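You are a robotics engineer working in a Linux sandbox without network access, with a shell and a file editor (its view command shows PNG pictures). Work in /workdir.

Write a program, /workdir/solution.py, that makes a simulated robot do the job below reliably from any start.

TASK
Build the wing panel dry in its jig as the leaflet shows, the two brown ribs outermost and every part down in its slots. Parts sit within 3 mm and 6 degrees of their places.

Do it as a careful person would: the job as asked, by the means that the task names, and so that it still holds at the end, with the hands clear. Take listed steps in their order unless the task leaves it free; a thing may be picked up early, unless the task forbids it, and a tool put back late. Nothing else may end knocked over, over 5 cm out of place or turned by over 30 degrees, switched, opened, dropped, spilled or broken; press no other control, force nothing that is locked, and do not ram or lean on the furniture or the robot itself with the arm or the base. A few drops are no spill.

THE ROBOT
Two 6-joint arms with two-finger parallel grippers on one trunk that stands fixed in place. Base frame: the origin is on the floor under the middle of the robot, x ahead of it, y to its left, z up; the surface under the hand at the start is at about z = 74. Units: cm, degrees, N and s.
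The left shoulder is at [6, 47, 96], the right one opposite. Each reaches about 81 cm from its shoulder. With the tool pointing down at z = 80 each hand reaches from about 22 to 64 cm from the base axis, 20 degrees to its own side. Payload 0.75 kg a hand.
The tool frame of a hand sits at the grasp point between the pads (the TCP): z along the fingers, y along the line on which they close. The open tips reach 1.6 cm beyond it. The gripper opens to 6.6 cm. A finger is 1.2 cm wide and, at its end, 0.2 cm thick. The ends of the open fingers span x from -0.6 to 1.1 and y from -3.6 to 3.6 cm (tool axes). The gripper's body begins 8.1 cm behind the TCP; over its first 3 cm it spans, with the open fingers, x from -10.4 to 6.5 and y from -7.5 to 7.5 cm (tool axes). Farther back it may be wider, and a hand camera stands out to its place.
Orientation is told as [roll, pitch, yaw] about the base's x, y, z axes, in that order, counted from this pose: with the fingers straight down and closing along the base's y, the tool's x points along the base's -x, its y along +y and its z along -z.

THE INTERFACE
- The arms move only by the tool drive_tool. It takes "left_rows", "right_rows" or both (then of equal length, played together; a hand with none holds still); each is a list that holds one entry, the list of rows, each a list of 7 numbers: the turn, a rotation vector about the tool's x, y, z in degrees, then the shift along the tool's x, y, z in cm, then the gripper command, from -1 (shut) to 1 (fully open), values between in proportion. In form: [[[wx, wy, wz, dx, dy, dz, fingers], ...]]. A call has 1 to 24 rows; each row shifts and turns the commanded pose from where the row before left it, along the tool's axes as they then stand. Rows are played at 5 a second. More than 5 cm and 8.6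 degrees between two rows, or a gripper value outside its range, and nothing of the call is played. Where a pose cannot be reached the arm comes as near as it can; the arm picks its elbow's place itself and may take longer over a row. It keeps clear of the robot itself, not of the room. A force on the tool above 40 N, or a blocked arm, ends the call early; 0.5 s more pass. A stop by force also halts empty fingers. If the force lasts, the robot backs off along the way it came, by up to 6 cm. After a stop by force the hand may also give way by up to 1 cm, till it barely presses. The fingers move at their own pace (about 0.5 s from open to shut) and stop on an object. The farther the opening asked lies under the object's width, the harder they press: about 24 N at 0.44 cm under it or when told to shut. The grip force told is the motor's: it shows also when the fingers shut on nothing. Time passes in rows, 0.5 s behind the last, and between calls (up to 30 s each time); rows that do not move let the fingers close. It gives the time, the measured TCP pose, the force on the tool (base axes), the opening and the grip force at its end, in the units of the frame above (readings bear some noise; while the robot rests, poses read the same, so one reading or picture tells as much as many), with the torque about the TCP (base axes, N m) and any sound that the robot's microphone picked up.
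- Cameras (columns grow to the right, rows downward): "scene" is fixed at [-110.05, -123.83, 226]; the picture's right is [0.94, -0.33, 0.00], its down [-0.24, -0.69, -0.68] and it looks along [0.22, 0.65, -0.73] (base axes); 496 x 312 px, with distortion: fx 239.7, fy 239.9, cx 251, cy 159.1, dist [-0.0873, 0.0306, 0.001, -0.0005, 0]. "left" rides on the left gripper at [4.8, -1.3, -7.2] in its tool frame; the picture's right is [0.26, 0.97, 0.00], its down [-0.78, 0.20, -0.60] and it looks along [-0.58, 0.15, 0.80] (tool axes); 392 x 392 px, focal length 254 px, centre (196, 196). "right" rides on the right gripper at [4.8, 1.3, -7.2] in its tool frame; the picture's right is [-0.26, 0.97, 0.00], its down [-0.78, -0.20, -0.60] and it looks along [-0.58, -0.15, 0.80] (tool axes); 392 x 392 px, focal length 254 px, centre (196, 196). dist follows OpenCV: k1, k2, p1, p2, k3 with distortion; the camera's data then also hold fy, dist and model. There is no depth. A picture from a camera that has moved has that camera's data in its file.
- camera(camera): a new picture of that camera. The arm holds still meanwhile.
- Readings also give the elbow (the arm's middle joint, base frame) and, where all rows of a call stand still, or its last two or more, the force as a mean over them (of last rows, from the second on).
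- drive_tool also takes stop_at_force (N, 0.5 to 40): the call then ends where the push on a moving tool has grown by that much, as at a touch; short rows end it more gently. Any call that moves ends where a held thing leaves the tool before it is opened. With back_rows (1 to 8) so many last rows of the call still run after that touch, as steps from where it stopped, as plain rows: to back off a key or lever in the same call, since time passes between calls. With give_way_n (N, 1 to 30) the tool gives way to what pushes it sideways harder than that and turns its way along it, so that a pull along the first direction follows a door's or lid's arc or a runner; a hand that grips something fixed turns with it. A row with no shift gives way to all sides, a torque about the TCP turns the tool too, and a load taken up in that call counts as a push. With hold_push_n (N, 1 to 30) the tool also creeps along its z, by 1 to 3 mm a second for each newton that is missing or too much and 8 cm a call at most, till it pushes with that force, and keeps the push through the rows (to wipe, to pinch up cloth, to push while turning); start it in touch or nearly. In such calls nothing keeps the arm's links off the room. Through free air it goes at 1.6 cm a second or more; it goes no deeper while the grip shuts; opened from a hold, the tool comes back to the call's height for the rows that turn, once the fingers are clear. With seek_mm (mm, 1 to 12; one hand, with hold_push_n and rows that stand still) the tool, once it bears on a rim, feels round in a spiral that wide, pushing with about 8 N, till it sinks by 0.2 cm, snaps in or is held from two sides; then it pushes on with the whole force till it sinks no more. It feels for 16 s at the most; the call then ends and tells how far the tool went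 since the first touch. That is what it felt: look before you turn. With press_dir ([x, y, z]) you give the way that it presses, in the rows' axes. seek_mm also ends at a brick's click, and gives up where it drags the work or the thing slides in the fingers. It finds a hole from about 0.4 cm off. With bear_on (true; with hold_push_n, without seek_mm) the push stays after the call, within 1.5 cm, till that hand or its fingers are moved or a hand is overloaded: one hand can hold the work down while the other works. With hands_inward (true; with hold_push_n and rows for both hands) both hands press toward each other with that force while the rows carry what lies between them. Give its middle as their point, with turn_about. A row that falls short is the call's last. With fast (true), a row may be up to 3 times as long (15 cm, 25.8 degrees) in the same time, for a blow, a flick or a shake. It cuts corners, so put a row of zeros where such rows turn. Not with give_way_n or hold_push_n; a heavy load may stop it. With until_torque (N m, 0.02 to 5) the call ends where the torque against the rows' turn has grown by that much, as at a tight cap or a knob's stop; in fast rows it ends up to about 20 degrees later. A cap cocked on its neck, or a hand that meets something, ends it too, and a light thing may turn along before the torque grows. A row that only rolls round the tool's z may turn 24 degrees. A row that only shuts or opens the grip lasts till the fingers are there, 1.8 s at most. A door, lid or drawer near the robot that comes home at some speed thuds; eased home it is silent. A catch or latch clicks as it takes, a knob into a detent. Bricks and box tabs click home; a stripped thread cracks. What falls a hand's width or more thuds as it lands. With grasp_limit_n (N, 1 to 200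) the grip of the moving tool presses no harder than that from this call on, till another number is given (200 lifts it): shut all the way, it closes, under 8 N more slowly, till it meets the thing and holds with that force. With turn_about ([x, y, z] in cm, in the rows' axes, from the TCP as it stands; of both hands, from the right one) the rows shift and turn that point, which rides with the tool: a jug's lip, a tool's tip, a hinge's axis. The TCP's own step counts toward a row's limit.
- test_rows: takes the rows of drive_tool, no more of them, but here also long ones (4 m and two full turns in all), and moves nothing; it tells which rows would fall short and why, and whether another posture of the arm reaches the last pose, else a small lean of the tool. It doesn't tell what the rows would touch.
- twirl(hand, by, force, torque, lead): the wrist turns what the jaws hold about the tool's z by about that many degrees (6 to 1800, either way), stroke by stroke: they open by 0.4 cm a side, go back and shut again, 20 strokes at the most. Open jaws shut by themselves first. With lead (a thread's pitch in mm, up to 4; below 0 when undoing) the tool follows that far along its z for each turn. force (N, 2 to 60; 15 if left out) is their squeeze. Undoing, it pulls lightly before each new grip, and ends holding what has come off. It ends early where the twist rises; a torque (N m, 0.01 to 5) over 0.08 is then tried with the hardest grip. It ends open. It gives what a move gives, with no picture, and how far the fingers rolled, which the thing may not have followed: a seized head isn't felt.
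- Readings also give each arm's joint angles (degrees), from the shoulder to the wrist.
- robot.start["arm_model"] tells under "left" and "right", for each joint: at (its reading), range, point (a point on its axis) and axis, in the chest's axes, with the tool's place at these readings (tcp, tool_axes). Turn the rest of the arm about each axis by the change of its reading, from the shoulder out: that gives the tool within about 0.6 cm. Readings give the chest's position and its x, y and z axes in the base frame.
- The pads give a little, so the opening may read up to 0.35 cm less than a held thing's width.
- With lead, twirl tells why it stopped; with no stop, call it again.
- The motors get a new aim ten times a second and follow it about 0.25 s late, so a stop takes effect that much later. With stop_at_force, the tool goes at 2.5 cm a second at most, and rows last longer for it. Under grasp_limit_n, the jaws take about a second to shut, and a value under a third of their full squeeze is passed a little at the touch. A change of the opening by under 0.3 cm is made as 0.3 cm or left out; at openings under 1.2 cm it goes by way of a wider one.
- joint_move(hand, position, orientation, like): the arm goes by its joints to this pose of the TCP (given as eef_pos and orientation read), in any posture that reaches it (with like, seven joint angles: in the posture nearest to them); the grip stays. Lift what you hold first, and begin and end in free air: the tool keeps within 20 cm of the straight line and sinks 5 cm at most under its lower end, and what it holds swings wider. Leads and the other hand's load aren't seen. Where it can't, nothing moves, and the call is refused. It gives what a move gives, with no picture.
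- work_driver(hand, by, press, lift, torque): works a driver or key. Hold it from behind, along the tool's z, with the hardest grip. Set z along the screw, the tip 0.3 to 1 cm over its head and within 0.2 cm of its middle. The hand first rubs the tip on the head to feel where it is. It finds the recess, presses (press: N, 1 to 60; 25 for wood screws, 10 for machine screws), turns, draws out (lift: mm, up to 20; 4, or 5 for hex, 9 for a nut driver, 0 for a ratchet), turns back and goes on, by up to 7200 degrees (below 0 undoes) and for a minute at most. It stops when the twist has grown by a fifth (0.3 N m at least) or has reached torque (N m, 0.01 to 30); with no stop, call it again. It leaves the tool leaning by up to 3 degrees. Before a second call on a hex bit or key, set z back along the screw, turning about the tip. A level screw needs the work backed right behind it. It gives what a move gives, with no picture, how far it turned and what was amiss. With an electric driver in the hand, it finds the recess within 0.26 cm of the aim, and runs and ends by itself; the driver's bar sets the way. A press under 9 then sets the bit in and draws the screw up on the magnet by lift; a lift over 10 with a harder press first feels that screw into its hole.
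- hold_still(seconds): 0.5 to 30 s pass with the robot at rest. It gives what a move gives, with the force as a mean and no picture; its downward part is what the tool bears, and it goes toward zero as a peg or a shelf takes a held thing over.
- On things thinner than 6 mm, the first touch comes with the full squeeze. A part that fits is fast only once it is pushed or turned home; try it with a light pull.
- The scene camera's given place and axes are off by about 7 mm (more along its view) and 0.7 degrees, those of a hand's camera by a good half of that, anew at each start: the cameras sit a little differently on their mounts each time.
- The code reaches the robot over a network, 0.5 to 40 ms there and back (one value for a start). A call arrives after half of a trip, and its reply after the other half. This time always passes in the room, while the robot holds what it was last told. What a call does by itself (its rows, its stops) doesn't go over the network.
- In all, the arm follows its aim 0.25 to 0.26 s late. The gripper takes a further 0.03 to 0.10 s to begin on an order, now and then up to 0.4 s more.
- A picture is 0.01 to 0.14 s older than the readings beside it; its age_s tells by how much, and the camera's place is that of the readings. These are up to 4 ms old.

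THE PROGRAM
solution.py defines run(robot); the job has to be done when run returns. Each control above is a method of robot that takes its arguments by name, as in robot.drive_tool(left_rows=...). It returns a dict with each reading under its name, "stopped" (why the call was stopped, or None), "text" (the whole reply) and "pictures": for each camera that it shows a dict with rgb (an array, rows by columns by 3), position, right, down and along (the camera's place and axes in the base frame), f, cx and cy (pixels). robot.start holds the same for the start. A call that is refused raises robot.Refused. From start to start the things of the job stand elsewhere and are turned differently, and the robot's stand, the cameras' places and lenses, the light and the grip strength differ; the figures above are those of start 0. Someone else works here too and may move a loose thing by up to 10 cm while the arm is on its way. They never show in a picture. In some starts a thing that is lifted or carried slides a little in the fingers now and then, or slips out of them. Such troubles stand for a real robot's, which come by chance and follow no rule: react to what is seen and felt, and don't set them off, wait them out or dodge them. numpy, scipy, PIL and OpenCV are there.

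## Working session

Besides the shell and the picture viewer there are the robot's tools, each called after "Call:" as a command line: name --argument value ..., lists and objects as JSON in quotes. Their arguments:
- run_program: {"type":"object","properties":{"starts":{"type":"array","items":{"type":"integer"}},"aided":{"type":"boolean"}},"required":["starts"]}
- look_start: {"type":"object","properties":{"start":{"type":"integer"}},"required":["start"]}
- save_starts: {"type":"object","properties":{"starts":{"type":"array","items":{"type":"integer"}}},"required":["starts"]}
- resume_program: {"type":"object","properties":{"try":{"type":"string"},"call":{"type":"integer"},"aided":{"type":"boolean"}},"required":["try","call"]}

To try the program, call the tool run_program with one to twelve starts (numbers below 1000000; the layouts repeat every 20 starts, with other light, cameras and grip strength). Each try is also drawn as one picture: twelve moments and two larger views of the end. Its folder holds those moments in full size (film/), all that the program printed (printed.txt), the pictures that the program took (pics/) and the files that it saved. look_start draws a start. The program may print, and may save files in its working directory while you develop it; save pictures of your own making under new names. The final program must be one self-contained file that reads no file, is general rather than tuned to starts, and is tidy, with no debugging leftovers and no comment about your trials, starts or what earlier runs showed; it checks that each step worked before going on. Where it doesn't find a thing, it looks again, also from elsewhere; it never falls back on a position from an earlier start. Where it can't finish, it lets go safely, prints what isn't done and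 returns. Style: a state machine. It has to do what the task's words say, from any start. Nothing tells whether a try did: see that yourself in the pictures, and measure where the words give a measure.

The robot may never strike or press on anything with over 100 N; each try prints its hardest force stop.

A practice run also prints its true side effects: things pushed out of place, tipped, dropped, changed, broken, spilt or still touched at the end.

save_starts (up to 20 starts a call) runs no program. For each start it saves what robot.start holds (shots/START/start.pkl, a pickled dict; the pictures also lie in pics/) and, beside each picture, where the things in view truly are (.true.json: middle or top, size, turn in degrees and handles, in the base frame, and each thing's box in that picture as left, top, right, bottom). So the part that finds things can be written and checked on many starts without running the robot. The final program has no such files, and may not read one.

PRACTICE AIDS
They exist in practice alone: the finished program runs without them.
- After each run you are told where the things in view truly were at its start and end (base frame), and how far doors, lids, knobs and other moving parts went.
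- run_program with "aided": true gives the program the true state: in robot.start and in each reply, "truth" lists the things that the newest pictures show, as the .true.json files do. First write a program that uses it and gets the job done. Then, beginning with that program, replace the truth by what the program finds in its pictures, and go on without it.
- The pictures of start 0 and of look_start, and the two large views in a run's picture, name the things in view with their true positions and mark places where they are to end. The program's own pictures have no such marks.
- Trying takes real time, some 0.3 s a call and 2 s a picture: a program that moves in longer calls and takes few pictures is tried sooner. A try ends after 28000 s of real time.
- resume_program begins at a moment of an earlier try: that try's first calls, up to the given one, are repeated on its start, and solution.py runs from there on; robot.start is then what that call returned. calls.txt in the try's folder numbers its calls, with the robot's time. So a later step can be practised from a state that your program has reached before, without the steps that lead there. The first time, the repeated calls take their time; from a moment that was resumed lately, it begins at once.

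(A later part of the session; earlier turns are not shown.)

```bash
cd /workdir; cat src/10_frames.py src/20_shapes.py
```

```text
"""Builds the wing panel dry in its jig, with two arms and their hand cameras.

The fixed jig serves to calibrate both arms. Every thing is found by matching
its shape against the pictures, and a state machine then carries the parts
into the jig in the leaflet's order. Units: cm, degrees and N.
"""
from collections import namedtuple

import cv2
import numpy as np
from scipy.spatial import cKDTree
from scipy.spatial.transform import Rotation

cv2.setNumThreads(1)
RANDOM = np.random.default_rng(1)
TABLE_Z = 74.0
HANDS = ("right", "left")
SIDE = {"left": 1, "right": -1}


# ---------------------------------------------------------------- frames
# A frame is a 4 x 4 matrix, or a stack of them. A twist is a shift in cm
# followed by a rotation vector in degrees.

def shift(x=0.0, y=0.0, z=0.0):
    origin = np.stack(np.broadcast_arrays(x, y, z), -1)
    frame = np.tile(np.eye(4), origin.shape[:-1] + (1, 1))
    frame[..., :3, 3] = origin
    return frame


def turn(axis, degrees):
    i, j = {"x": (1, 2), "y": (2, 0), "z": (0, 1)}[axis]
    angle = np.radians(degrees)
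    frame = np.tile(np.eye(4), np.shape(angle) + (1, 1))
    frame[..., i, i] = frame[..., j, j] = np.cos(angle)
    frame[..., j, i] = np.sin(angle)
    frame[..., i, j] = -np.sin(angle)
    return frame


def inverse(frame):
    result = frame.copy()
    result[..., :3, :3] = np.swapaxes(frame[..., :3, :3], -1, -2)
    result[..., :3, 3:] = -result[..., :3, :3] @ frame[..., :3, 3:]
    return result


def apply(frame, points):
    points = np.asarray(points, float)
    origin = frame[..., :3, 3] if points.ndim == 1 else frame[..., None, :3, 3]
    return points @ np.swapaxes(frame[..., :3, :3], -1, -2) + origin


def from_twist(twist):
    twist = np.asarray(twist, float)
    frame = shift(twist[..., 0], twist[..., 1], twist[..., 2])
    frame[..., :3, :3] = Rotation.from_rotvec(twist[..., 3:], degrees=True).as_matrix()
    return frame


def twist_between(start, end):
    """The twist, in the axes of start, that leads to end."""
    step = inverse(start) @ end
    rotation = Rotation.from_matrix(step[..., :3, :3]).as_rotvec(degrees=True)
    return np.concatenate([step[..., :3, 3], rotation], -1)


def adjoint(frame):
    """Carries a small twist from a frame's own axes into those of its parent."""
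    matrix = np.zeros(frame.shape[:-2] + (6, 6))
    matrix[..., :3, :3] = matrix[..., 3:, 3:] = frame[..., :3, :3]
    matrix[..., :3, 3:] = np.radians(np.cross(frame[..., :3, 3:], frame[..., :3, :3], axis=-2))
    return matrix


def carried(covariance, matrix):
    return matrix @ covariance @ np.swapaxes(matrix, -1, -2)


def spread(*deviations):
    return np.diag(np.square(deviations))


def norm(vectors):
    return np.linalg.norm(vectors, axis=-1)


def heading(frame):
    return np.degrees(np.arctan2(-frame[0, 1], frame[1, 1]))


# ---------------------------------------------------------------- kinematics

UPPER_ARM, FOREARM, WRIST_TO_TCP = np.hypot(6, 30), 30.0, 19.97
ELBOW_OFFSET = np.degrees(np.arctan2(6, 30))
JOINT_LOW = np.array([-100, -60, 24, -125, 10, -172])
JOINT_HIGH = np.array([120, 68.5, 150, 125, 108, 172])
DOWN = turn("y", 180)
CAMERA_MOUNT = {"left": from_twist([4.8, -1.3, -7.2, -31.18, -23.96, 72.45]),
                "right": from_twist([4.8, 1.3, -7.2, -25.71, -33.38, 100.83])}


def shoulder(hand):
    return shift(6, 47 * SIDE[hand], 96)


def forward(hand, joints):
    """The tool frame that the robot reads at these six joint angles."""
    q = np.moveaxis(np.asarray(joints, float), -1, 0)
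    sign = -SIDE[hand]
    return (shoulder(hand) @ turn("z", sign * q[0])
            @ turn("y", q[1] + ELBOW_OFFSET) @ shift(z=UPPER_ARM)
            @ turn("y", q[2] - ELBOW_OFFSET) @ shift(z=FOREARM)
            @ turn("z", sign * q[3]) @ turn("y", q[4]) @ turn("z", sign * q[5])
            @ shift(z=WRIST_TO_TCP))


def backward(hand, tool):
    """The joint angles for a tool frame; the arm is stretched where it is out of reach."""
    sign = -SIDE[hand]
    wrist = inverse(shoulder(hand)) @ tool @ shift(z=-WRIST_TO_TCP)
    x, y, z = np.moveaxis(wrist[..., :3, 3], -1, 0)
    cosine = (x * x + y * y + z * z - UPPER_ARM ** 2 - FOREARM ** 2) / (2 * UPPER_ARM * FOREARM)
    bend = np.arccos(np.clip(cosine, -1, 1))
    azimuth = np.arctan2(y, x)
    lift = (np.arctan2(np.hypot(x, y), z)
            - np.arctan2(FOREARM * np.sin(bend), UPPER_ARM + FOREARM * np.cos(bend)))
    m = turn("y", -np.degrees(lift + bend)) @ turn("z", -np.degrees(azimuth)) @ wrist
    angles = np.stack([sign * azimuth, lift, bend,
                       sign * np.arctan2(m[..., 1, 2], m[..., 0, 2]),
                       np.arccos(np.clip(m[..., 2, 2], -1, 1)),
                       sign * np.arctan2(m[..., 2, 1], -m[..., 2, 0])], -1)
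    return np.degrees(angles) + [0, -ELBOW_OFFSET, ELBOW_OFFSET, 0, 0, 0]


def joint_room(joints):
    """Degrees left to the nearest joint limit; below zero where a pose is not to be used."""
    return np.minimum(joints - JOINT_LOW, JOINT_HIGH - joints).min(-1)


class Calibration:
    """Where the hands and their cameras truly are, learnt from pictures of the jig.

    Each arm has 18 errors: of the camera's mount, of its joint readings and of
    its shoulder. The last three values are the place of the jig.
    """

    ARM_DEVIATION = [0.3] * 3 + [0.5] * 3 + [0.7] * 3 + [2.5] * 3 + [0.7, 0.4, 0.5] + [0.5] * 3
    SLICE = {"left": slice(0, 18), "right": slice(18, 36)}
    PICTURE_NOISE = spread(0.025, 0.025, 0.025, 0.06, 0.06, 0.06)

    def __init__(self):
        self.prior = spread(*self.ARM_DEVIATION * 2, 10, 10, 10)
        self.forget()

    def forget(self):
        self.covariance = self.prior
        self.expected = np.zeros(39)
        self.values = np.zeros(39)
        self.sightings = []

    def base(self, hand, values):
        mounted = shoulder(hand)
        return mounted @ from_twist(values[self.SLICE[hand]][12:]) @ inverse(mounted)

    def tool(self, hand, joints, values=None):
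        values = self.values if values is None else values
        return self.base(hand, values) @ forward(hand, joints + values[self.SLICE[hand]][6:12])

    def joints(self, hand, tool):
        nominal = inverse(self.base(hand, self.values)) @ tool
        return backward(hand, nominal) - self.values[self.SLICE[hand]][6:12]

    def mount(self, hand, values=None):
        values = self.values if values is None else values
        return CAMERA_MOUNT[hand] @ from_twist(values[self.SLICE[hand]][:6])

    def camera(self, hand, joints, values=None):
        return self.tool(hand, joints, values) @ self.mount(hand, values)

    def jig(self, values=None):
        x, y, yaw = (self.values if values is None else values)[36:]
        return shift(x, y, TABLE_Z) @ turn("z", yaw)

    def guess_jig(self, pose):
        self.values[36:] = self.expected[36:] = pose[0, 3], pose[1, 3], heading(pose)

    def jig_in_camera(self, hand, joints, values=None):
        return inverse(self.camera(hand, joints, values)) @ self.jig(values)

    def jacobian(self, hand, joints):
        """How the jig's frame in a picture moves with each of the values."""
        now = self.jig_in_camera(hand, joints)
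        columns = np.zeros(now.shape[:-2] + (6, 39))
        for k in np.r_[self.SLICE[hand], 36:39]:
            moved = self.jig_in_camera(hand, joints, self.values + 0.01 * np.eye(39)[k])
            columns[..., k] = twist_between(now, moved) / 0.01
        return columns

    def picture_noise(self, hand, joints):
        return carried(self.PICTURE_NOISE, adjoint(inverse(self.jig_in_camera(hand, joints))))

    def doubt(self, hand, joints):
        """The covariance of the jig's frame as this camera should see it."""
        return (carried(self.covariance, self.jacobian(hand, joints))
                + self.picture_noise(hand, joints))

    def learn(self, hand, joints, seen, covariance):
        """Takes in the jig's frame as seen in one picture, and solves for all values anew."""
        weight = np.linalg.inv(covariance + self.picture_noise(hand, joints))
        self.sightings.append((hand, joints, seen, weight, self.jacobian(hand, joints)))
        for patience in (np.inf, 60, 20):
            normal = np.linalg.inv(self.prior)
            pull = normal @ (self.expected - self.values)
            for hand, joints, seen, weight, jacobian in self.sightings:
                miss = twist_between(self.jig_in_camera(hand, joints), seen)
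                trust = 1 / max(1.0, miss @ weight @ miss / patience)
                normal += trust * jacobian.T @ weight @ jacobian
                pull += trust * jacobian.T @ weight @ miss
            self.covariance = np.linalg.inv(normal)
            self.values = self.values + self.covariance @ pull

    def count(self, hand):
        return sum(sighting[0] == hand for sighting in self.sightings)


# ---------------------------------------------------------------- shapes
# A thing's x runs from the wing's nose to its tail, y along the span and z up
# from its underside.

COLOURS = dict(
    table=(119, 98, 69), plate=(178, 187, 186), rail=(140, 148, 147), block=(118, 135, 148),
    mark=(50, 58, 125), label=(190, 168, 50), white=(220, 226, 223), ply=(178, 168, 130),
    burnt=(80, 62, 52), green=(100, 165, 115), lime=(108, 175, 128), foam=(155, 192, 209),
    brown=(100, 74, 54), dark_brown=(64, 52, 46), rack=(66, 72, 76), blue=(56, 80, 132),
    tray=(192, 188, 150), carbon=(52, 54, 55), spruce=(200, 158, 100), grey=(80, 84, 84),
    balsa=(225, 222, 195), finger=(60, 62, 62))
STATIONS = np.arange(-15, 16, 5)
MAIN_X, REAR_X = -4.0, 3.5
PLATE_Z, RAIL_Z = 1.15, 2.15


class Shape:
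    """A body of flat faces, each of one colour."""

    def __init__(self):
        self.vertices, self.faces, self.paints = [], [], []

    def add_face(self, corners, paint):
        self.faces.append(np.array(corners))
        self.paints.append(paint)

    def loft(self, rings, paint, end_paint=None, skinned=False):
        """Joins polygons of equal corner count. If skinned, the outer bands have the end paint."""
        rings = np.array(rings, float)
        area = np.cross(rings[0], np.roll(rings[0], -1, 0)).sum(0)
        if area @ (rings[-1] - rings[0]).mean(0) < 0:
            rings = rings[:, ::-1]
        index = len(self.vertices) + np.arange(rings.size // 3).reshape(rings.shape[:2])
        following = np.roll(index, -1, 1)
        self.vertices += list(rings.reshape(-1, 3))
        for k in range(len(rings) - 1):
            for corners in zip(index[k], following[k], following[k + 1], index[k + 1]):
                self.add_face(corners, end_paint if skinned and k in (0, len(rings) - 2) else paint)
        self.add_face(index[0, ::-1], end_paint or paint)
        self.add_face(index[-1], end_paint or paint)
        return self

    def box(self, xs, ys, zs, paint, chamfer=0.0):
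        (x0, x1), (y0, y1) = sorted(xs), sorted(ys)
        levels = [(zs[0], 0), (zs[1] - chamfer, 0)] + [(zs[1], chamfer)] * (chamfer > 0)
        return self.loft([[(x0 + c, y0 + c, z), (x1 - c, y0 + c, z), (x1 - c, y1 - c, z),
                           (x0 + c, y1 - c, z)] for z, c in levels], paint)

    def bar(self, profile, length, paint, end_paint=None):
        rings = [[(x, y, z) for x, z in profile] for y in (-length / 2, length / 2)]
        return self.loft(rings, paint, end_paint)

    def decal(self, corners, paint):
        index = len(self.vertices) + np.arange(len(corners))
        self.vertices += list(np.array(corners, float))
        self.add_face(index, paint)
        return self

    def patch(self, x, y, z, width, length, paint):
        return self.decal([(x + a * width / 2, y + b * length / 2, z + 0.01)
                           for a, b in ((-1, -1), (1, -1), (1, 1), (-1, 1))], paint)

    def include(self, other, pose):
        first = len(self.vertices)
        self.vertices += list(apply(pose, other.vertices))
        for face, paint in zip(other.faces, other.paints):
            self.add_face(face + first, paint)
        return self

    def finish(self):
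        self.vertices = np.array(self.vertices)
        areas = np.array([np.cross(self.vertices[f], self.vertices[np.roll(f, -1)]).sum(0) / 2
                          for f in self.faces])
        self.areas = norm(areas)
        self.normals = areas / self.areas[:, None]
        self.anchors = np.array([face[0] for face in self.faces])
        self.colours = np.array([COLOURS[paint] for paint in self.paints], np.float32)
        self.low, self.high = self.vertices.min(0), self.vertices.max(0)
        self.centre = (self.low + self.high) / 2
        owners = {}
        for k, face in enumerate(self.faces):
            for pair in zip(face, np.roll(face, -1)):
                owners.setdefault(tuple(sorted(pair)), []).append(k)
        self.edges = np.array(list(owners))
        self.edge_faces = np.array([(faces[0], faces[-1]) for faces in owners.values()])
        self.gentle = ((self.normals[self.edge_faces].prod(1).sum(1) > 0.78)
                       & (np.ptp(self.edge_faces, axis=1) > 0)
                       & (np.ptp(self.colours[self.edge_faces], axis=1) == 0).all(1))
        return self

    def outline(self, step):
        """Points along all edges, about one in each cube of that size."""
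        points = np.concatenate([np.linspace(a, b, int(2 * norm(b - a) / step) + 2)
                                 for a, b in self.vertices[self.edges]])
        points = points[np.argsort(-norm(points - self.centre))]
        return points[np.unique(np.floor((points - self.centre) / step), axis=0,
                                return_index=True)[1]]

    def scatter(self, face, count):
        """Random points on one face."""
        corners = self.vertices[self.faces[face]]
        normal = self.normals[face]
        flat = np.delete(np.arange(3), np.abs(normal).argmax())
        contour = corners[:, flat].astype(np.float32)
        points = RANDOM.uniform(corners.min(0), corners.max(0), (4 * count, 3))
        axis = np.abs(normal).argmax()
        points[:, axis] -= (points - corners[0]) @ normal / normal[axis]
        inside = [cv2.pointPolygonTest(contour, tuple(p), False) >= 0 for p in points[:, flat]]
        return points[inside][:count]


def circle(x, z, radius, corners):
    angles = np.arange(corners) * 2 * np.pi / corners
    return np.c_[x + radius * np.cos(angles), z + radius * np.sin(angles)]


def notch(x, half_width, floor, before, after, chamfer):
    """The corners of a chamfered slot in an edge; the chamfer's sign leads into the material."""
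    wide = half_width + abs(chamfer)
    return [(x - wide, before), (x - half_width, before + chamfer), (x - half_width, floor),
            (x + half_width, floor), (x + half_width, after + chamfer), (x + wide, after)]


def jig_shape():
    shape = Shape().box((-11.05, 11.05), (-19.5, 19.5), (0, PLATE_Z), "plate")
    shape.patch(-10.43, 0, PLATE_Z, 1.27, 4, "white")
    for x in (MAIN_X, REAR_X):
        shape.box((x - 1.08, x + 1.08), (-18.42, 18.42), (PLATE_Z, RAIL_Z), "rail")
        for y in STATIONS:
            shape.patch(x, y, RAIL_Z, 2.16, 0.14, "mark")
        for end in (-1, 1):
            shape.loft([[(x + a, end * b, z) for a, b in (
                (c - 1.08, 16.2 + c), (-0.27 - c, 16.2 + c), (-0.27 - c, 17.53 + c),
                (0.27 + c, 17.53 + c), (0.27 + c, 16.2 + c), (1.08 - c, 16.2 + c),
                (1.08 - c, 18.42 - c), (c - 1.08, 18.42 - c))]
                for z, c in ((RAIL_Z, 0), (3.44, 0), (3.69, 0.25))], "block")
    for end in (-1, 1):
        shape.patch(-0.26, end * 7.5, PLATE_Z, 1.16, 3.55, "label")
        cradle, stop = (end * 11.4, end * 13.6), (end * 15.41, end * 16.61)
        for walls, stop_xs, top in (((-10.14, -9.54, -7.68, -7.07), (-9.35, -7.88), 3.36),
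                                    ((5.08, 5.69, 9.56, 10.16), (5.89, 9.36), 2.86)):
            shape.box(walls[::3], cradle, (PLATE_Z, RAIL_Z), "block")
            shape.box(walls[:2], cradle, (RAIL_Z, top), "block", 0.2)
            shape.box(walls[2:], cradle, (RAIL_Z, top), "block", 0.2)
            shape.box(stop_xs, stop, (PLATE_Z, top), "block", 0.2)
    return shape


def spar_shape(height, floor, edge_paint, face_paint):
    profile = [(17.5, height), (17.5, 0), (-17.5, 0), (-17.5, height)]
    for y in STATIONS:
        profile += notch(y, 0.33, floor, height, height, -0.18)
    rings = [[(x, y, z) for y, z in profile] for x in (-0.25, 0.25)]
    return Shape().loft(rings, edge_paint, face_paint)


def rib_shape(edge_paint, face_paint, layers):
    bottom = ([(-6.65, 0)] + notch(-3.0, 0.28, 1.47, 0, 0, 0.15)
              + notch(4.5, 0.28, 0.96, 0, 0, 0.15) + [(6.65, 0)])
    top = ([(-6.65, 2.31)] + notch(-5.09, 0.52, 1.66, 2.69, 2.9, -0.15)
           + [(-2.7, 3.03), (-1.2, 2.94), (0.3, 2.78)]
           + notch(2.47, 0.33, 1.57, 2.43, 2.28, -0.15) + [(4.8, 1.84), (6.65, 1.31)])
    shape = Shape().loft([[(x, y, z) for x, z in bottom + top[::-1]] for y in layers],
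                         edge_paint, face_paint, len(layers) > 2)
    for side in (-1, 1):
        hole = circle(0, 0, 1, 10)[::-side] * [0.9, 0.58] + [-0.3, 1.38]
        shape.decal(np.insert(hole, 1, 0.31 * side, 1), edge_paint)
    return shape


def servo_shape():
    return (Shape().box((-3.4, 3.4), (-2.1, 2.1), (0, 0.25), "tray")
            .box((-2.59, 0.59), (-0.6, 0.6), (0.25, 0.5), "blue")
            .box((-2.17, 0.17), (-0.6, 0.6), (0.5, 2.41), "blue")
            .box((-1.92, -0.1), (-0.25, 0.25), (2.72, 2.9), "white"))


def rib_holder_shape():
    shape = Shape().box((-6.6, 6.6), (-11.76, 11.76), (0, 0.58), "rack")
    for y in 3.5 * np.arange(-3, 4):
        for end in (-1, 1):
            for side in (-1, 1):
                shape.box((end * 4.86, end * 6.24), (y + side * 0.32, y + side * 0.89),
                          (0.58, 1.44), "rack", 0.15)
    return shape


def spar_holder_shape():
    shape = Shape().box((-3.18, 3.18), (-13.48, 13.48), (0, 0.58), "rack")
    for x in (-2, 2):
        for end in (-1, 1):
            for side in (-1, 1):
                shape.box((x + side * 0.28, x + side * 0.88), (end * 11.49, end * 13.48),
                          (0.58, 1.69), "rack", 0.2)
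    return shape


def strip_holder_shape():
    shape = Shape().box((-9.8, 9.8), (-1.5, 1.5), (0, 0.4), "rack")
    shape.box((-1.5, 1.5), (-9, 9), (0, 0.4), "rack")
    for ys in ((-11, -9), (9, 11)):
        shape.box((-9.8, 9.8), ys, (0, 1.4), "rack")
        for xs in ((7.25, 7.65), (8.75, 9.15)):
            shape.box(xs, ys, (1.4, 2.0), "rack")
    return shape


def leaflet_shape():
    return Shape().bar([(0, 0), (0.3, 0), (13.9, 26.3), (13.6, 26.4)], 42, "white")


def finger_shape():
    """The finger on the tool's +y side, with the hand shut."""
    sections = ((1.6, -0.15, 0.87, 0, 0.08), (-3.9, -2.2, 2.15, 0.42, 2.1),
                (-5.2, -2.7, 3.1, 0.52, 2.6), (-7.5, -2.0, 2.3, 0.7, 2.6))
    return Shape().loft([[(x0, y0, z), (x1, y0, z), (x1, y1, z), (x0, y1, z)]
                         for z, x0, x1, y0, y1 in sections], "finger")


def hand_shape():
    """All of the hand behind the fingers: rail, camera, housing and wrist."""
    return (Shape().box((-1.9, 2.1), (-7.6, 7.6), (-10.2, -7.5), "finger")
            .box((4.3, 6.6), (-2.5, 2.5), (-9.3, -7.0), "finger")
            .bar([(-9.6, -9.1), (-11.2, -12.2), (-7.3, -14.3), (-3.5, -13), (-3.5, -11)],
                 5.4, "finger")
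            .box((-3.6, 3.6), (-3.6, 3.6), (-23, -10.2), "finger"))


NOSE_PROFILE = [(0.9, 0), (0.9, 2.29), (0.1, 1.89), (-0.5, 1.43), (-0.82, 1.03), (-0.9, 0.71),
                (-0.8, 0.33), (-0.55, 0.08), (-0.1, 0)]
SHAPES = {kind: shape.finish() for kind, shape in {
    "table": Shape().patch(0, 0, -0.02, 200, 240, "table"),
    "jig": jig_shape(),
    "leaflet": leaflet_shape(),
    "spar holder": spar_holder_shape(),
    "rib holder": rib_holder_shape(),
    "strip holder": strip_holder_shape(),
    "main spar": spar_shape(2.9, 1.38, "burnt", "ply"),
    "rear spar": spar_shape(1.8, 0.89, "lime", "green"),
    "end rib": rib_shape("dark_brown", "brown", (-0.3, 0.3)),
    "foam rib": rib_shape("foam", "ply", (-0.3, -0.21, 0.21, 0.3)),
    "servo mount": servo_shape(),
    "carbon tube": Shape().bar(circle(0, 0.5, 0.5, 12), 32.6, "carbon"),
    "stringer": Shape().box((-0.3, 0.3), (-16.3, 16.3), (0, 0.8), "spruce"),
    "leading edge": Shape().bar(NOSE_PROFILE, 30.6, "grey"),
    "trailing edge": Shape().bar([(-1.9, 0), (1.9, 0), (1.9, 0.26), (-1.9, 1.28)], 30.6, "balsa"),
    "finger": finger_shape(),
    "hand": hand_shape(),
}.items()}
TABLE = SHAPES["table"], shift(50, 0, TABLE_Z)
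FINGER_POINTS = SHAPES["finger"].outline(0.35)
FINGER_POINTS = FINGER_POINTS[(FINGER_POINTS[:, 2] > -2.5) | (np.arange(len(FINGER_POINTS)) % 4 == 0)]
BODY_POINTS = SHAPES["hand"].outline(2.0)


def both_fingers(points, opening):
    points = points + np.multiply.outer(opening, [[0, 0.5, 0]])
    return np.concatenate([points, points * [1, -1, 1]], -2)


def hand_items(tool, opening):
    mirrored = np.diag([1.0, -1, 1, 1])
    return [(SHAPES["hand"], tool), (SHAPES["finger"], tool @ shift(y=opening / 2)),
            (SHAPES["finger"], tool @ mirrored @ shift(y=opening / 2))]
```

```bash
cd /workdir; cat src/30_vision.py
```

```text
# ---------------------------------------------------------------- vision

SIZE, FOCAL, MIDDLE, NEAR = 392, 254.4, 195.5, 0.8
RAY = ((np.arange(SIZE) - MIDDLE) / FOCAL).astype(np.float32)
TONE_AXES = np.array([[1 / 3, 1 / 3, 1 / 3], [1.2, 0, -1.2], [-1, 2, -1]], np.float32).T
SHAPE_ERROR, SHARP_FROM = 0.04, 4.0
Fit = namedtuple("Fit", "pose score count covariance")


def project(points):
    return points[..., :2] / np.maximum(points[..., 2:], 1e-3) * FOCAL + MIDDLE


def tone(colours):
    """Brightness and two hues on a log scale, so that steps do not depend on the exposure."""
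    return np.log(np.maximum(colours, 0) + 10) @ TONE_AXES


def shade(upness):
    return 0.47 + 0.53 * np.clip(upness, -0.3, 1)


def sample(image, pixels):
    grid = pixels.reshape(len(pixels), -1, 2).astype(np.float32)
    values = cv2.remap(image, grid, None, cv2.INTER_LINEAR, borderMode=cv2.BORDER_REPLICATE)
    return values.reshape(pixels.shape[:-1] + image.shape[2:])


def clip_near(corners):
    kept = []
    for a, b in zip(corners, np.roll(corners, -1, 0)):
        if a[2] >= NEAR:
            kept.append(a)
        if (a[2] >= NEAR) != (b[2] >= NEAR):
            kept.append(a + (b - a) * (NEAR - a[2]) / (b[2] - a[2]))
    return np.array(kept)


def finger_mask(mount, opening, margin):
    """The pixels that the hand's own fingers may cover."""
    mask = np.zeros((SIZE, SIZE), np.uint8)
    for points in np.split(both_fingers(FINGER_POINTS, opening), 2):
        points = apply(inverse(mount), points[points[:, 2] > -5.6])
        hull = cv2.convexHull(np.round(project(points[points[:, 2] > NEAR])).astype(np.int32))
        cv2.fillPoly(mask, [hull], 1)
        cv2.polylines(mask, [hull], True, 1, 2 * margin + 1)
    return mask > 0


class Picture:
    def __init__(self, rgb, hand, joints, opening, calibration):
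        self.rgb, self.intruders = np.asarray(rgb, np.float32), []
        self.hand, self.joints, self.opening, self.calibration = hand, joints, opening, calibration

    @property
    def camera(self):
        return self.calibration.camera(self.hand, self.joints)

    def hidden(self):
        margin = 5 if self.calibration.count(self.hand) > 3 else 16
        return finger_mask(self.calibration.mount(self.hand), self.opening, margin)


class Drawing:
    """What a picture would show of some shapes."""

    def __init__(self, picture, items=()):
        self.picture, self.hidden = picture, picture.hidden()
        self.camera = picture.camera
        self.nearness = np.zeros((SIZE, SIZE), np.float32)
        self.face = np.zeros((SIZE, SIZE), np.int32)
        self.planes, self.colours, self.upness = [np.zeros(3)], [np.full(3, 110, np.float32)], [0.0]
        for shape, pose in items:
            self.draw(shape, pose)

    def with_shape(self, shape, pose):
        other = object.__new__(Drawing)
        other.picture, other.hidden, other.camera = self.picture, self.hidden, self.camera
        other.nearness, other.face = self.nearness.copy(), self.face.copy()
        other.planes, other.colours, other.upness = self.planes[:], self.colours[:], self.upness[:]
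        other.draw(shape, pose)
        return other

    def draw(self, shape, pose):
        local = inverse(self.camera) @ pose
        vertices = apply(local, shape.vertices)
        normals = shape.normals @ local[:3, :3].T
        offsets = (normals * vertices[shape.anchors]).sum(1)
        upness = shape.normals @ pose[2, :3]
        colours = shape.colours * shade(upness)[:, None].astype(np.float32)
        for k in np.flatnonzero(offsets < -1e-6):
            corners = vertices[shape.faces[k]]
            if corners[:, 2].min() < NEAR:
                corners = clip_near(corners)
                if len(corners) < 3:
                    continue
            pixels = project(corners)
            x0, y0 = np.maximum(np.floor(pixels.min(0)), 0).astype(int)
            x1, y1 = np.minimum(np.ceil(pixels.max(0)) + 1, SIZE).astype(int)
            if x1 <= x0 or y1 <= y0:
                continue
            cover = np.zeros((y1 - y0, x1 - x0), np.uint8)
            cv2.fillPoly(cover, [np.round((pixels - (x0, y0)) * 16).astype(np.int32)], 1, 8, 4)
            plane = (normals[k] / offsets[k]).astype(np.float32)
            nearness = np.minimum(plane[0] * RAY[x0:x1] + (plane[1] * RAY[y0:y1] + plane[2])[:, None],
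                                  np.float32(1 / corners[:, 2].min()))
            window = np.s_[y0:y1, x0:x1]
            front = (cover > 0) & (nearness > self.nearness[window])
            self.nearness[window][front] = nearness[front]
            self.face[window][front] = len(self.planes)
            self.planes.append(plane)
            self.colours.append(colours[k])
            self.upness.append(upness[k])

    def image(self):
        return np.array(self.colours)[self.face]

    def visible_edges(self, shape, pose):
        """Points on the shape's edges, if it were added: place, edge, normal, the step in tone
        across them, and by how much shadows and sheen may lower or raise that step."""
        points, edges, normals = edge_points(shape, inverse(self.camera) @ pose)
        if not len(points):
            return points, edges, normals, np.zeros((0, 3)), np.zeros((0, 2))
        drawing, pixels = self.with_shape(shape, pose), project(points)
        sides = pixels[:, None] + np.array([-1, 1])[:, None] * normals[:, None] * 1.2
        x, y = np.moveaxis(np.clip(np.round(sides).astype(int), 0, SIZE - 1), -1, 0)
        faces = drawing.face[y, x]
        own = faces >= len(self.planes)
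        behind = ((np.array(drawing.planes)[faces] * points[:, None]).sum(2) - 1) * points[:, 2:]
        tones = tone(sample(cv2.GaussianBlur(drawing.image(), (0, 0), 0.7),
                            pixels[:, None] + np.array([-1.5, 1.5])[:, None] * normals[:, None]))
        steps = tones[:, 1] - tones[:, 0]
        keep = (own.any(1) & (behind < 0.06).any(1) & ~self.hidden[y, x].any(1)
                & (np.abs(pixels - MIDDLE) < MIDDLE - 4).all(1) & (norm(steps) > 0.12)
                & (norm(points) > SHARP_FROM))
        sideways = 1 - np.clip(np.array(drawing.upness)[faces], 0, 1)
        darker, brighter = 0.08 + np.maximum(0.45 * ~own, 0.15 * sideways), 0.08 + 0.4 * sideways
        slack = darker[:, ::-1] + brighter
        return points[keep], edges[keep], normals[keep], steps[keep], slack[keep]


def edge_points(shape, local, step=3.5):
    """Points at even pixel steps along the creases and outlines that lie within the picture."""
    vertices = apply(local, shape.vertices)
    facing = (shape.normals @ local[:3, :3].T * vertices[shape.anchors]).sum(1) < 0
    facing = facing[shape.edge_faces].sum(1)
    a, b = vertices[shape.edges[(facing == 1) | (facing == 2) & ~shape.gentle].T]
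    first, last, slope = np.zeros(len(a)), np.ones(len(a)), MIDDLE / FOCAL
    for plane in ((0, 0, 1, -NEAR), (1, 0, slope, 0), (-1, 0, slope, 0),
                  (0, 1, slope, 0), (0, -1, slope, 0)):
        at_a, at_b = a @ plane[:3] + plane[3], b @ plane[:3] + plane[3]
        crossing = at_a / np.where(at_a == at_b, 1e-9, at_a - at_b)
        first = np.where(at_a < 0, np.maximum(first, np.where(at_b < 0, 2, crossing)), first)
        last = np.where(at_b < 0, np.minimum(last, crossing), last)
    a, b = a + first[:, None] * (b - a), a + last[:, None] * (b - a)
    run = project(b) - project(a)
    length = np.where(last > first, norm(run), 0)
    counts = np.where(length > 1.8, np.maximum(1, (length - 1) // step), 0).astype(int)
    edge = np.repeat(np.arange(len(a)), counts)
    share = (np.arange(len(edge)) - (np.cumsum(counts) - counts)[edge] + 0.5) / counts[edge]
    a, b, run = a[edge], b[edge], run[edge] / length[edge, None]
    share = share * a[:, 2] / (share * a[:, 2] + (1 - share) * b[:, 2])
    return a + share[:, None] * (b - a), edge, run[:, ::-1] * [-1, 1]


def find_steps(rgb, pixels, normals, expected, slack, radius):
    """Looks across each edge for its step in tone. Gives, for each pixel of the way, how alike
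    the step there is, and the offsets and likenesses of the three best steps."""
    line = pixels[:, None] + np.arange(-radius - 2.5, radius + 3)[:, None] * normals[:, None]
    along = (normals[:, ::-1] * [1, -1])[:, None]
    profile = sum(sample(rgb, line + side * along) for side in (-1.2, 0, 1.2)) / 3
    tones = tone(profile)
    steps = tones[:, 4:-1] - tones[:, 1:-4]
    wanted = np.repeat(expected[:, None], steps.shape[1], 1)
    wanted[..., 0] += np.clip(steps[..., 0] - wanted[..., 0], -slack[:, :1], slack[:, 1:])
    likeness = 2 * (steps * wanted).sum(2) / ((steps ** 2 + wanted ** 2).sum(2) + 0.012)
    likeness = np.clip(likeness, 0, 1) ** 4
    slope = norm(profile[:, 2:-1] - profile[:, 1:-2] + 0.5 * (profile[:, 3:] - profile[:, :-3]))
    before, here, after = slope[:, :-2], slope[:, 1:-1], slope[:, 2:]
    peak = (here >= before) & (here > after)
    offsets = np.arange(-radius, radius + 1) + peak * 0.5 * (before - after) / np.minimum(
        before - 2 * here + after, -1e-6)
    best = np.argsort(-likeness * peak, 1)[:, :3]
    return (likeness, np.take_along_axis(offsets, best, 1),
            np.take_along_axis(likeness * peak, best, 1))


def measure_edges(shape, pose, backdrops, radius):
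    """For all visible edge points: how many share their edge, pixels per cm, pixels per twist
    of the shape, and the steps found."""
    rows = []
    for backdrop in backdrops:
        points, edges, normals, *looks = backdrop.visible_edges(shape, pose)
        if len(points):
            to_shape = inverse(pose) @ backdrop.camera
            gradient = np.c_[normals, -(normals * points[:, :2]).sum(1) / points[:, 2]]
            gradient = gradient * FOCAL / points[:, 2:] @ to_shape[:3, :3].T
            motion = np.c_[gradient, np.radians(np.cross(apply(to_shape, points), gradient))]
            rows.append((np.bincount(edges)[edges], FOCAL / points[:, 2], motion,
                         *find_steps(backdrop.picture.rgb, project(points), normals, *looks, radius)))
    return [np.concatenate(column) for column in zip(*rows)]


def best_jump(motion, likeness, covariance, radius):
    """The twist, drawn from the covariance, that brings most edges onto their steps."""
    likeness = cv2.dilate(likeness.astype(np.float32), np.ones((1, 3)))
    likeness = cv2.GaussianBlur(likeness, (9, 1), radius / 15)
    chosen = RANDOM.permutation(len(motion))[:400]
    root, best = np.linalg.cholesky(covariance), np.zeros(6)
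    for scale in (0.9, 0.45, 0.2, 0.1):
        twists = np.r_[[best], best + scale * RANDOM.standard_normal((2500, 6)) @ root.T]
        moved = np.round(twists @ motion[chosen].T).astype(int)
        found = likeness[chosen, np.clip(moved + radius, 0, 2 * radius)] * (np.abs(moved) < radius)
        best = twists[found.mean(1).argmax()]
    return best


def fit(shape, guess, covariance, backdrops, radius=0):
    """Moves a shape from the guess onto the edges in the pictures. The covariance, in the
    shape's axes, says how far it may be off; with a radius (pixels) it first searches that far."""
    pose, stiffness = guess, np.linalg.inv(covariance)
    if radius:
        edges = measure_edges(shape, pose, backdrops, radius)
        if edges:
            pose = pose @ from_twist(best_jump(edges[2], edges[3], covariance, radius))
    for reach, sharpness in ((10, 3.0), (5, 1.4), (4, 0.7), (4, 0.6))[radius == 0:]:
        edges = measure_edges(shape, pose, backdrops, reach)
        if not edges or len(edges[0]) < 8:
            return Fit(guess, 0.0, 0, covariance)
        sharing, scale, motion, _, offsets, likeness = edges
        twist, so_far = np.zeros(6), twist_between(guess, pose)
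        for width in np.geomspace(max(sharpness, reach / 3), sharpness, 6):
            widths = np.maximum(width, SHAPE_ERROR * scale)[:, None]
            weights = likeness * np.exp(-0.5 * ((offsets - (motion @ twist)[:, None]) / widths) ** 2)
            total = weights.sum(1)
            trust = total / (total + 0.08) / (max(width, 1) ** 2 + sharing * (SHAPE_ERROR * scale) ** 2)
            aim = (weights * offsets).sum(1) / (total + 1e-9)
            information = motion.T @ (motion * trust[:, None])
            twist = np.linalg.solve(information + stiffness,
                                    motion.T @ (trust * aim) - stiffness @ so_far)
        pose = pose @ from_twist(twist)
    return Fit(pose, weights.max(1).mean(), len(motion), np.linalg.inv(information + stiffness))


def misfit(difference):
    return np.minimum(((difference / np.float32([0.3, 0.13, 0.13])) ** 2).sum(-1), 9) / 9


def true_tones(backdrop):
    """The picture's tones without the camera's cast, and how ill the backdrop explains them."""
    seen = tone(cv2.GaussianBlur(backdrop.picture.rgb, (0, 0), 0.8))
    error = seen - tone(backdrop.image())
    usable = error[~backdrop.hidden & (backdrop.face > 0)][::23]
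    trials = usable[RANDOM.integers(len(usable), size=200)]
    support = (1 - misfit(1.5 * (usable[None] - trials[:, None]))).sum(1)
    support *= np.exp(-0.5 * ((trials / [0.35, 0.2, 0.2]) ** 2).sum(1))
    cast = usable[misfit(usable - trials[support.argmax()]) < 0.3].mean(0)
    return seen - cast, misfit(error - cast)


def colour_gains(backdrop, colours, width):
    """For each colour, how much better than the backdrop it explains each pixel.
    Even areas much wider than width (pixels) count for nothing."""
    seen, unexplained = true_tones(backdrop)
    gains = []
    for colour in colours:
        gain = (unexplained - misfit(seen - tone(np.float32(colour)))) * ~backdrop.hidden
        wide = cv2.morphologyEx(cv2.blur(gain, (3, 3)), cv2.MORPH_OPEN, np.ones((width, width)))
        gains.append(gain - np.maximum(wide, 0))
    return np.array(gains, np.float32)


def in_sight(backdrop, points):
    """The pixels of some points, and whether they lie within the picture and behind no shape."""
    seen = apply(inverse(backdrop.camera), points).astype(np.float32)
    pixels = project(seen)
    return pixels, ((np.abs(pixels - MIDDLE) < MIDDLE).all(-1) & (seen[..., 2] > NEAR)
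                    & (sample(backdrop.nearness, pixels) * (seen[..., 2] - 0.6) < 1))


def surface_spots(shape, lying, count=120):
    """Points spread over the faces that show from above, with their normals and colours."""
    normals = shape.normals @ lying[:3, :3].T
    levels = np.round(np.clip(normals[:, 2], 0, 1) * 2) / 2
    colours = shape.colours * shade(levels)[:, None]
    paint = np.unique(colours, axis=0, return_inverse=True)[1]
    areas = shape.areas * (normals[:, 2] > -0.3)
    chance = areas * (1 + 2 * levels) / (np.bincount(paint, areas)[paint] + 1) ** 0.5
    drawn = np.searchsorted(np.cumsum(chance) / chance.sum(), (np.arange(count) + 0.5) / count)
    spots = [(point, face) for face, number in zip(*np.unique(drawn, return_counts=True))
             for point in shape.scatter(face, number)]
    faces = [face for _, face in spots]
    return apply(lying, [point for point, _ in spots]), normals[faces], list(map(tuple, colours[faces]))


class GainMaps:
    """How well the pictures bear out a colour at each cell of the level planes over an area."""

    CELL, LEVEL, SIDES = 0.33, 0.4, 8

    def __init__(self, backdrops, palette, width, area, reach):
        self.backdrops, self.palette, self.corner = backdrops, palette, np.array(area[0], float)
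        self.cells = np.ceil((area[1] - self.corner) / self.CELL).astype(int)
        self.border = int(reach / self.CELL) + 2
        self.gains = [colour_gains(b, palette, int(min(width * FOCAL / (b.camera[2, 3] - TABLE_Z), 301)))
                      for b in backdrops]
        self.planes, self.maps = {}, {}

    def plane(self, level):
        """For each picture: where it shows the cells of that level, and the directions toward it."""
        if level not in self.planes:
            x, y = np.meshgrid(*(start + self.CELL * np.arange(-self.border, count + self.border)
                                 for start, count in zip(self.corner, self.cells)), indexing="ij")
            points = np.stack([x, y, np.full_like(x, TABLE_Z + level * self.LEVEL)], -1)
            views, cover = [], 0.7
            for backdrop in self.backdrops:
                pixels, free = in_sight(backdrop, points)
                toward = backdrop.camera[:3, 3] - points
                toward *= (free / norm(toward))[..., None]
                cover += toward[..., 2] * sample(np.float32(~backdrop.hidden), pixels)
                views.append((pixels, toward))
            self.planes[level] = [(pixels, np.float32(toward / cover[..., None])) for pixels, toward in views]
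        return self.planes[level]

    def of(self, colour, level, side):
        """The map for a face that looks toward one of the sides, or up if the side is -1."""
        key = colour, level, side
        if key not in self.maps:
            facing = np.float32([0, 0, 1] if side < 0 else turn("z", 360 * side / self.SIDES)[:3, 0])
            self.maps[key] = sum(sample(gains[colour], pixels) * np.maximum(toward @ facing, 0)
                                 for gains, (pixels, toward) in zip(self.gains, self.plane(level)))
        return self.maps[key]

    def peaks(self, points, normals, paint, count):
        """The best scores, and their places in the area, for coloured points that move as one."""
        steps = np.round(points / [self.CELL, self.CELL, self.LEVEL]).astype(int)
        sides = np.round(np.arctan2(normals[:, 1], normals[:, 0]) * self.SIDES / 2 / np.pi) % self.SIDES
        total, (rows, columns) = np.zeros(self.cells, np.float32), self.cells.tolist()
        for (i, j, level), side, colour in zip((steps + [self.border, self.border, 0]).tolist(),
                                               np.where(normals[:, 2] < 0.5, sides, -1).tolist(), paint):
            total += self.of(colour, level, side)[i:i + rows, j:j + columns]
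        cells = np.argwhere((total >= cv2.dilate(total, np.ones((7, 7)))) & (total > 0))
        scores = total[tuple(cells.T)]
        return [(scores[k], self.corner + self.CELL * cells[k]) for k in np.argsort(-scores)[:count]]


def distinct(shape, candidates, count):
    """The best of some scored poses, with at most two of them in the same place."""
    kept, corners = [], [shape.low, shape.high]
    for score, pose in sorted(candidates, key=lambda candidate: -candidate[0]):
        apart = [norm(apply(pose, corners) - apply(other, corners)).max() for _, other in kept]
        if min(apart, default=9) > 1.6 and sum(distance < 4 for distance in apart) < 2:
            kept.append((score, pose))
        if len(kept) == count:
            break
    return kept


def search(shape, lyings, backdrops, heights, area, count, width=9.0):
    """The likeliest poses of a shape by its colours, out of all places in the area (two corners)
    and all headings. It lies in one of the lyings (frames), at one of the heights over the table."""
    spots = [surface_spots(shape, lying) for lying in lyings]
    palette = sorted({colour for _, _, colours in spots for colour in colours})
    reach = max(norm(points[:, :2]).max() for points, _, _ in spots)
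    maps = GainMaps(backdrops, palette, width, area, reach)
    each, found = count if len(lyings) == 1 else 3, []
    for lying, (points, normals, colours) in zip(lyings, spots):
        paint, candidates = [palette.index(colour) for colour in colours], []
        for turned in turn("z", np.linspace(0, 360, 2 * int(reach * 4.5), endpoint=False)):
            for height in heights:
                peaks = maps.peaks(apply(turned, points) + [0, 0, height], apply(turned, normals), paint, each)
                candidates += [(score, shift(*place, TABLE_Z + height) @ turned @ lying)
                               for score, place in peaks]
        found += distinct(shape, candidates, each)
    return [pose for _, pose in sorted(found, key=lambda candidate: -candidate[0])[:count]]
```

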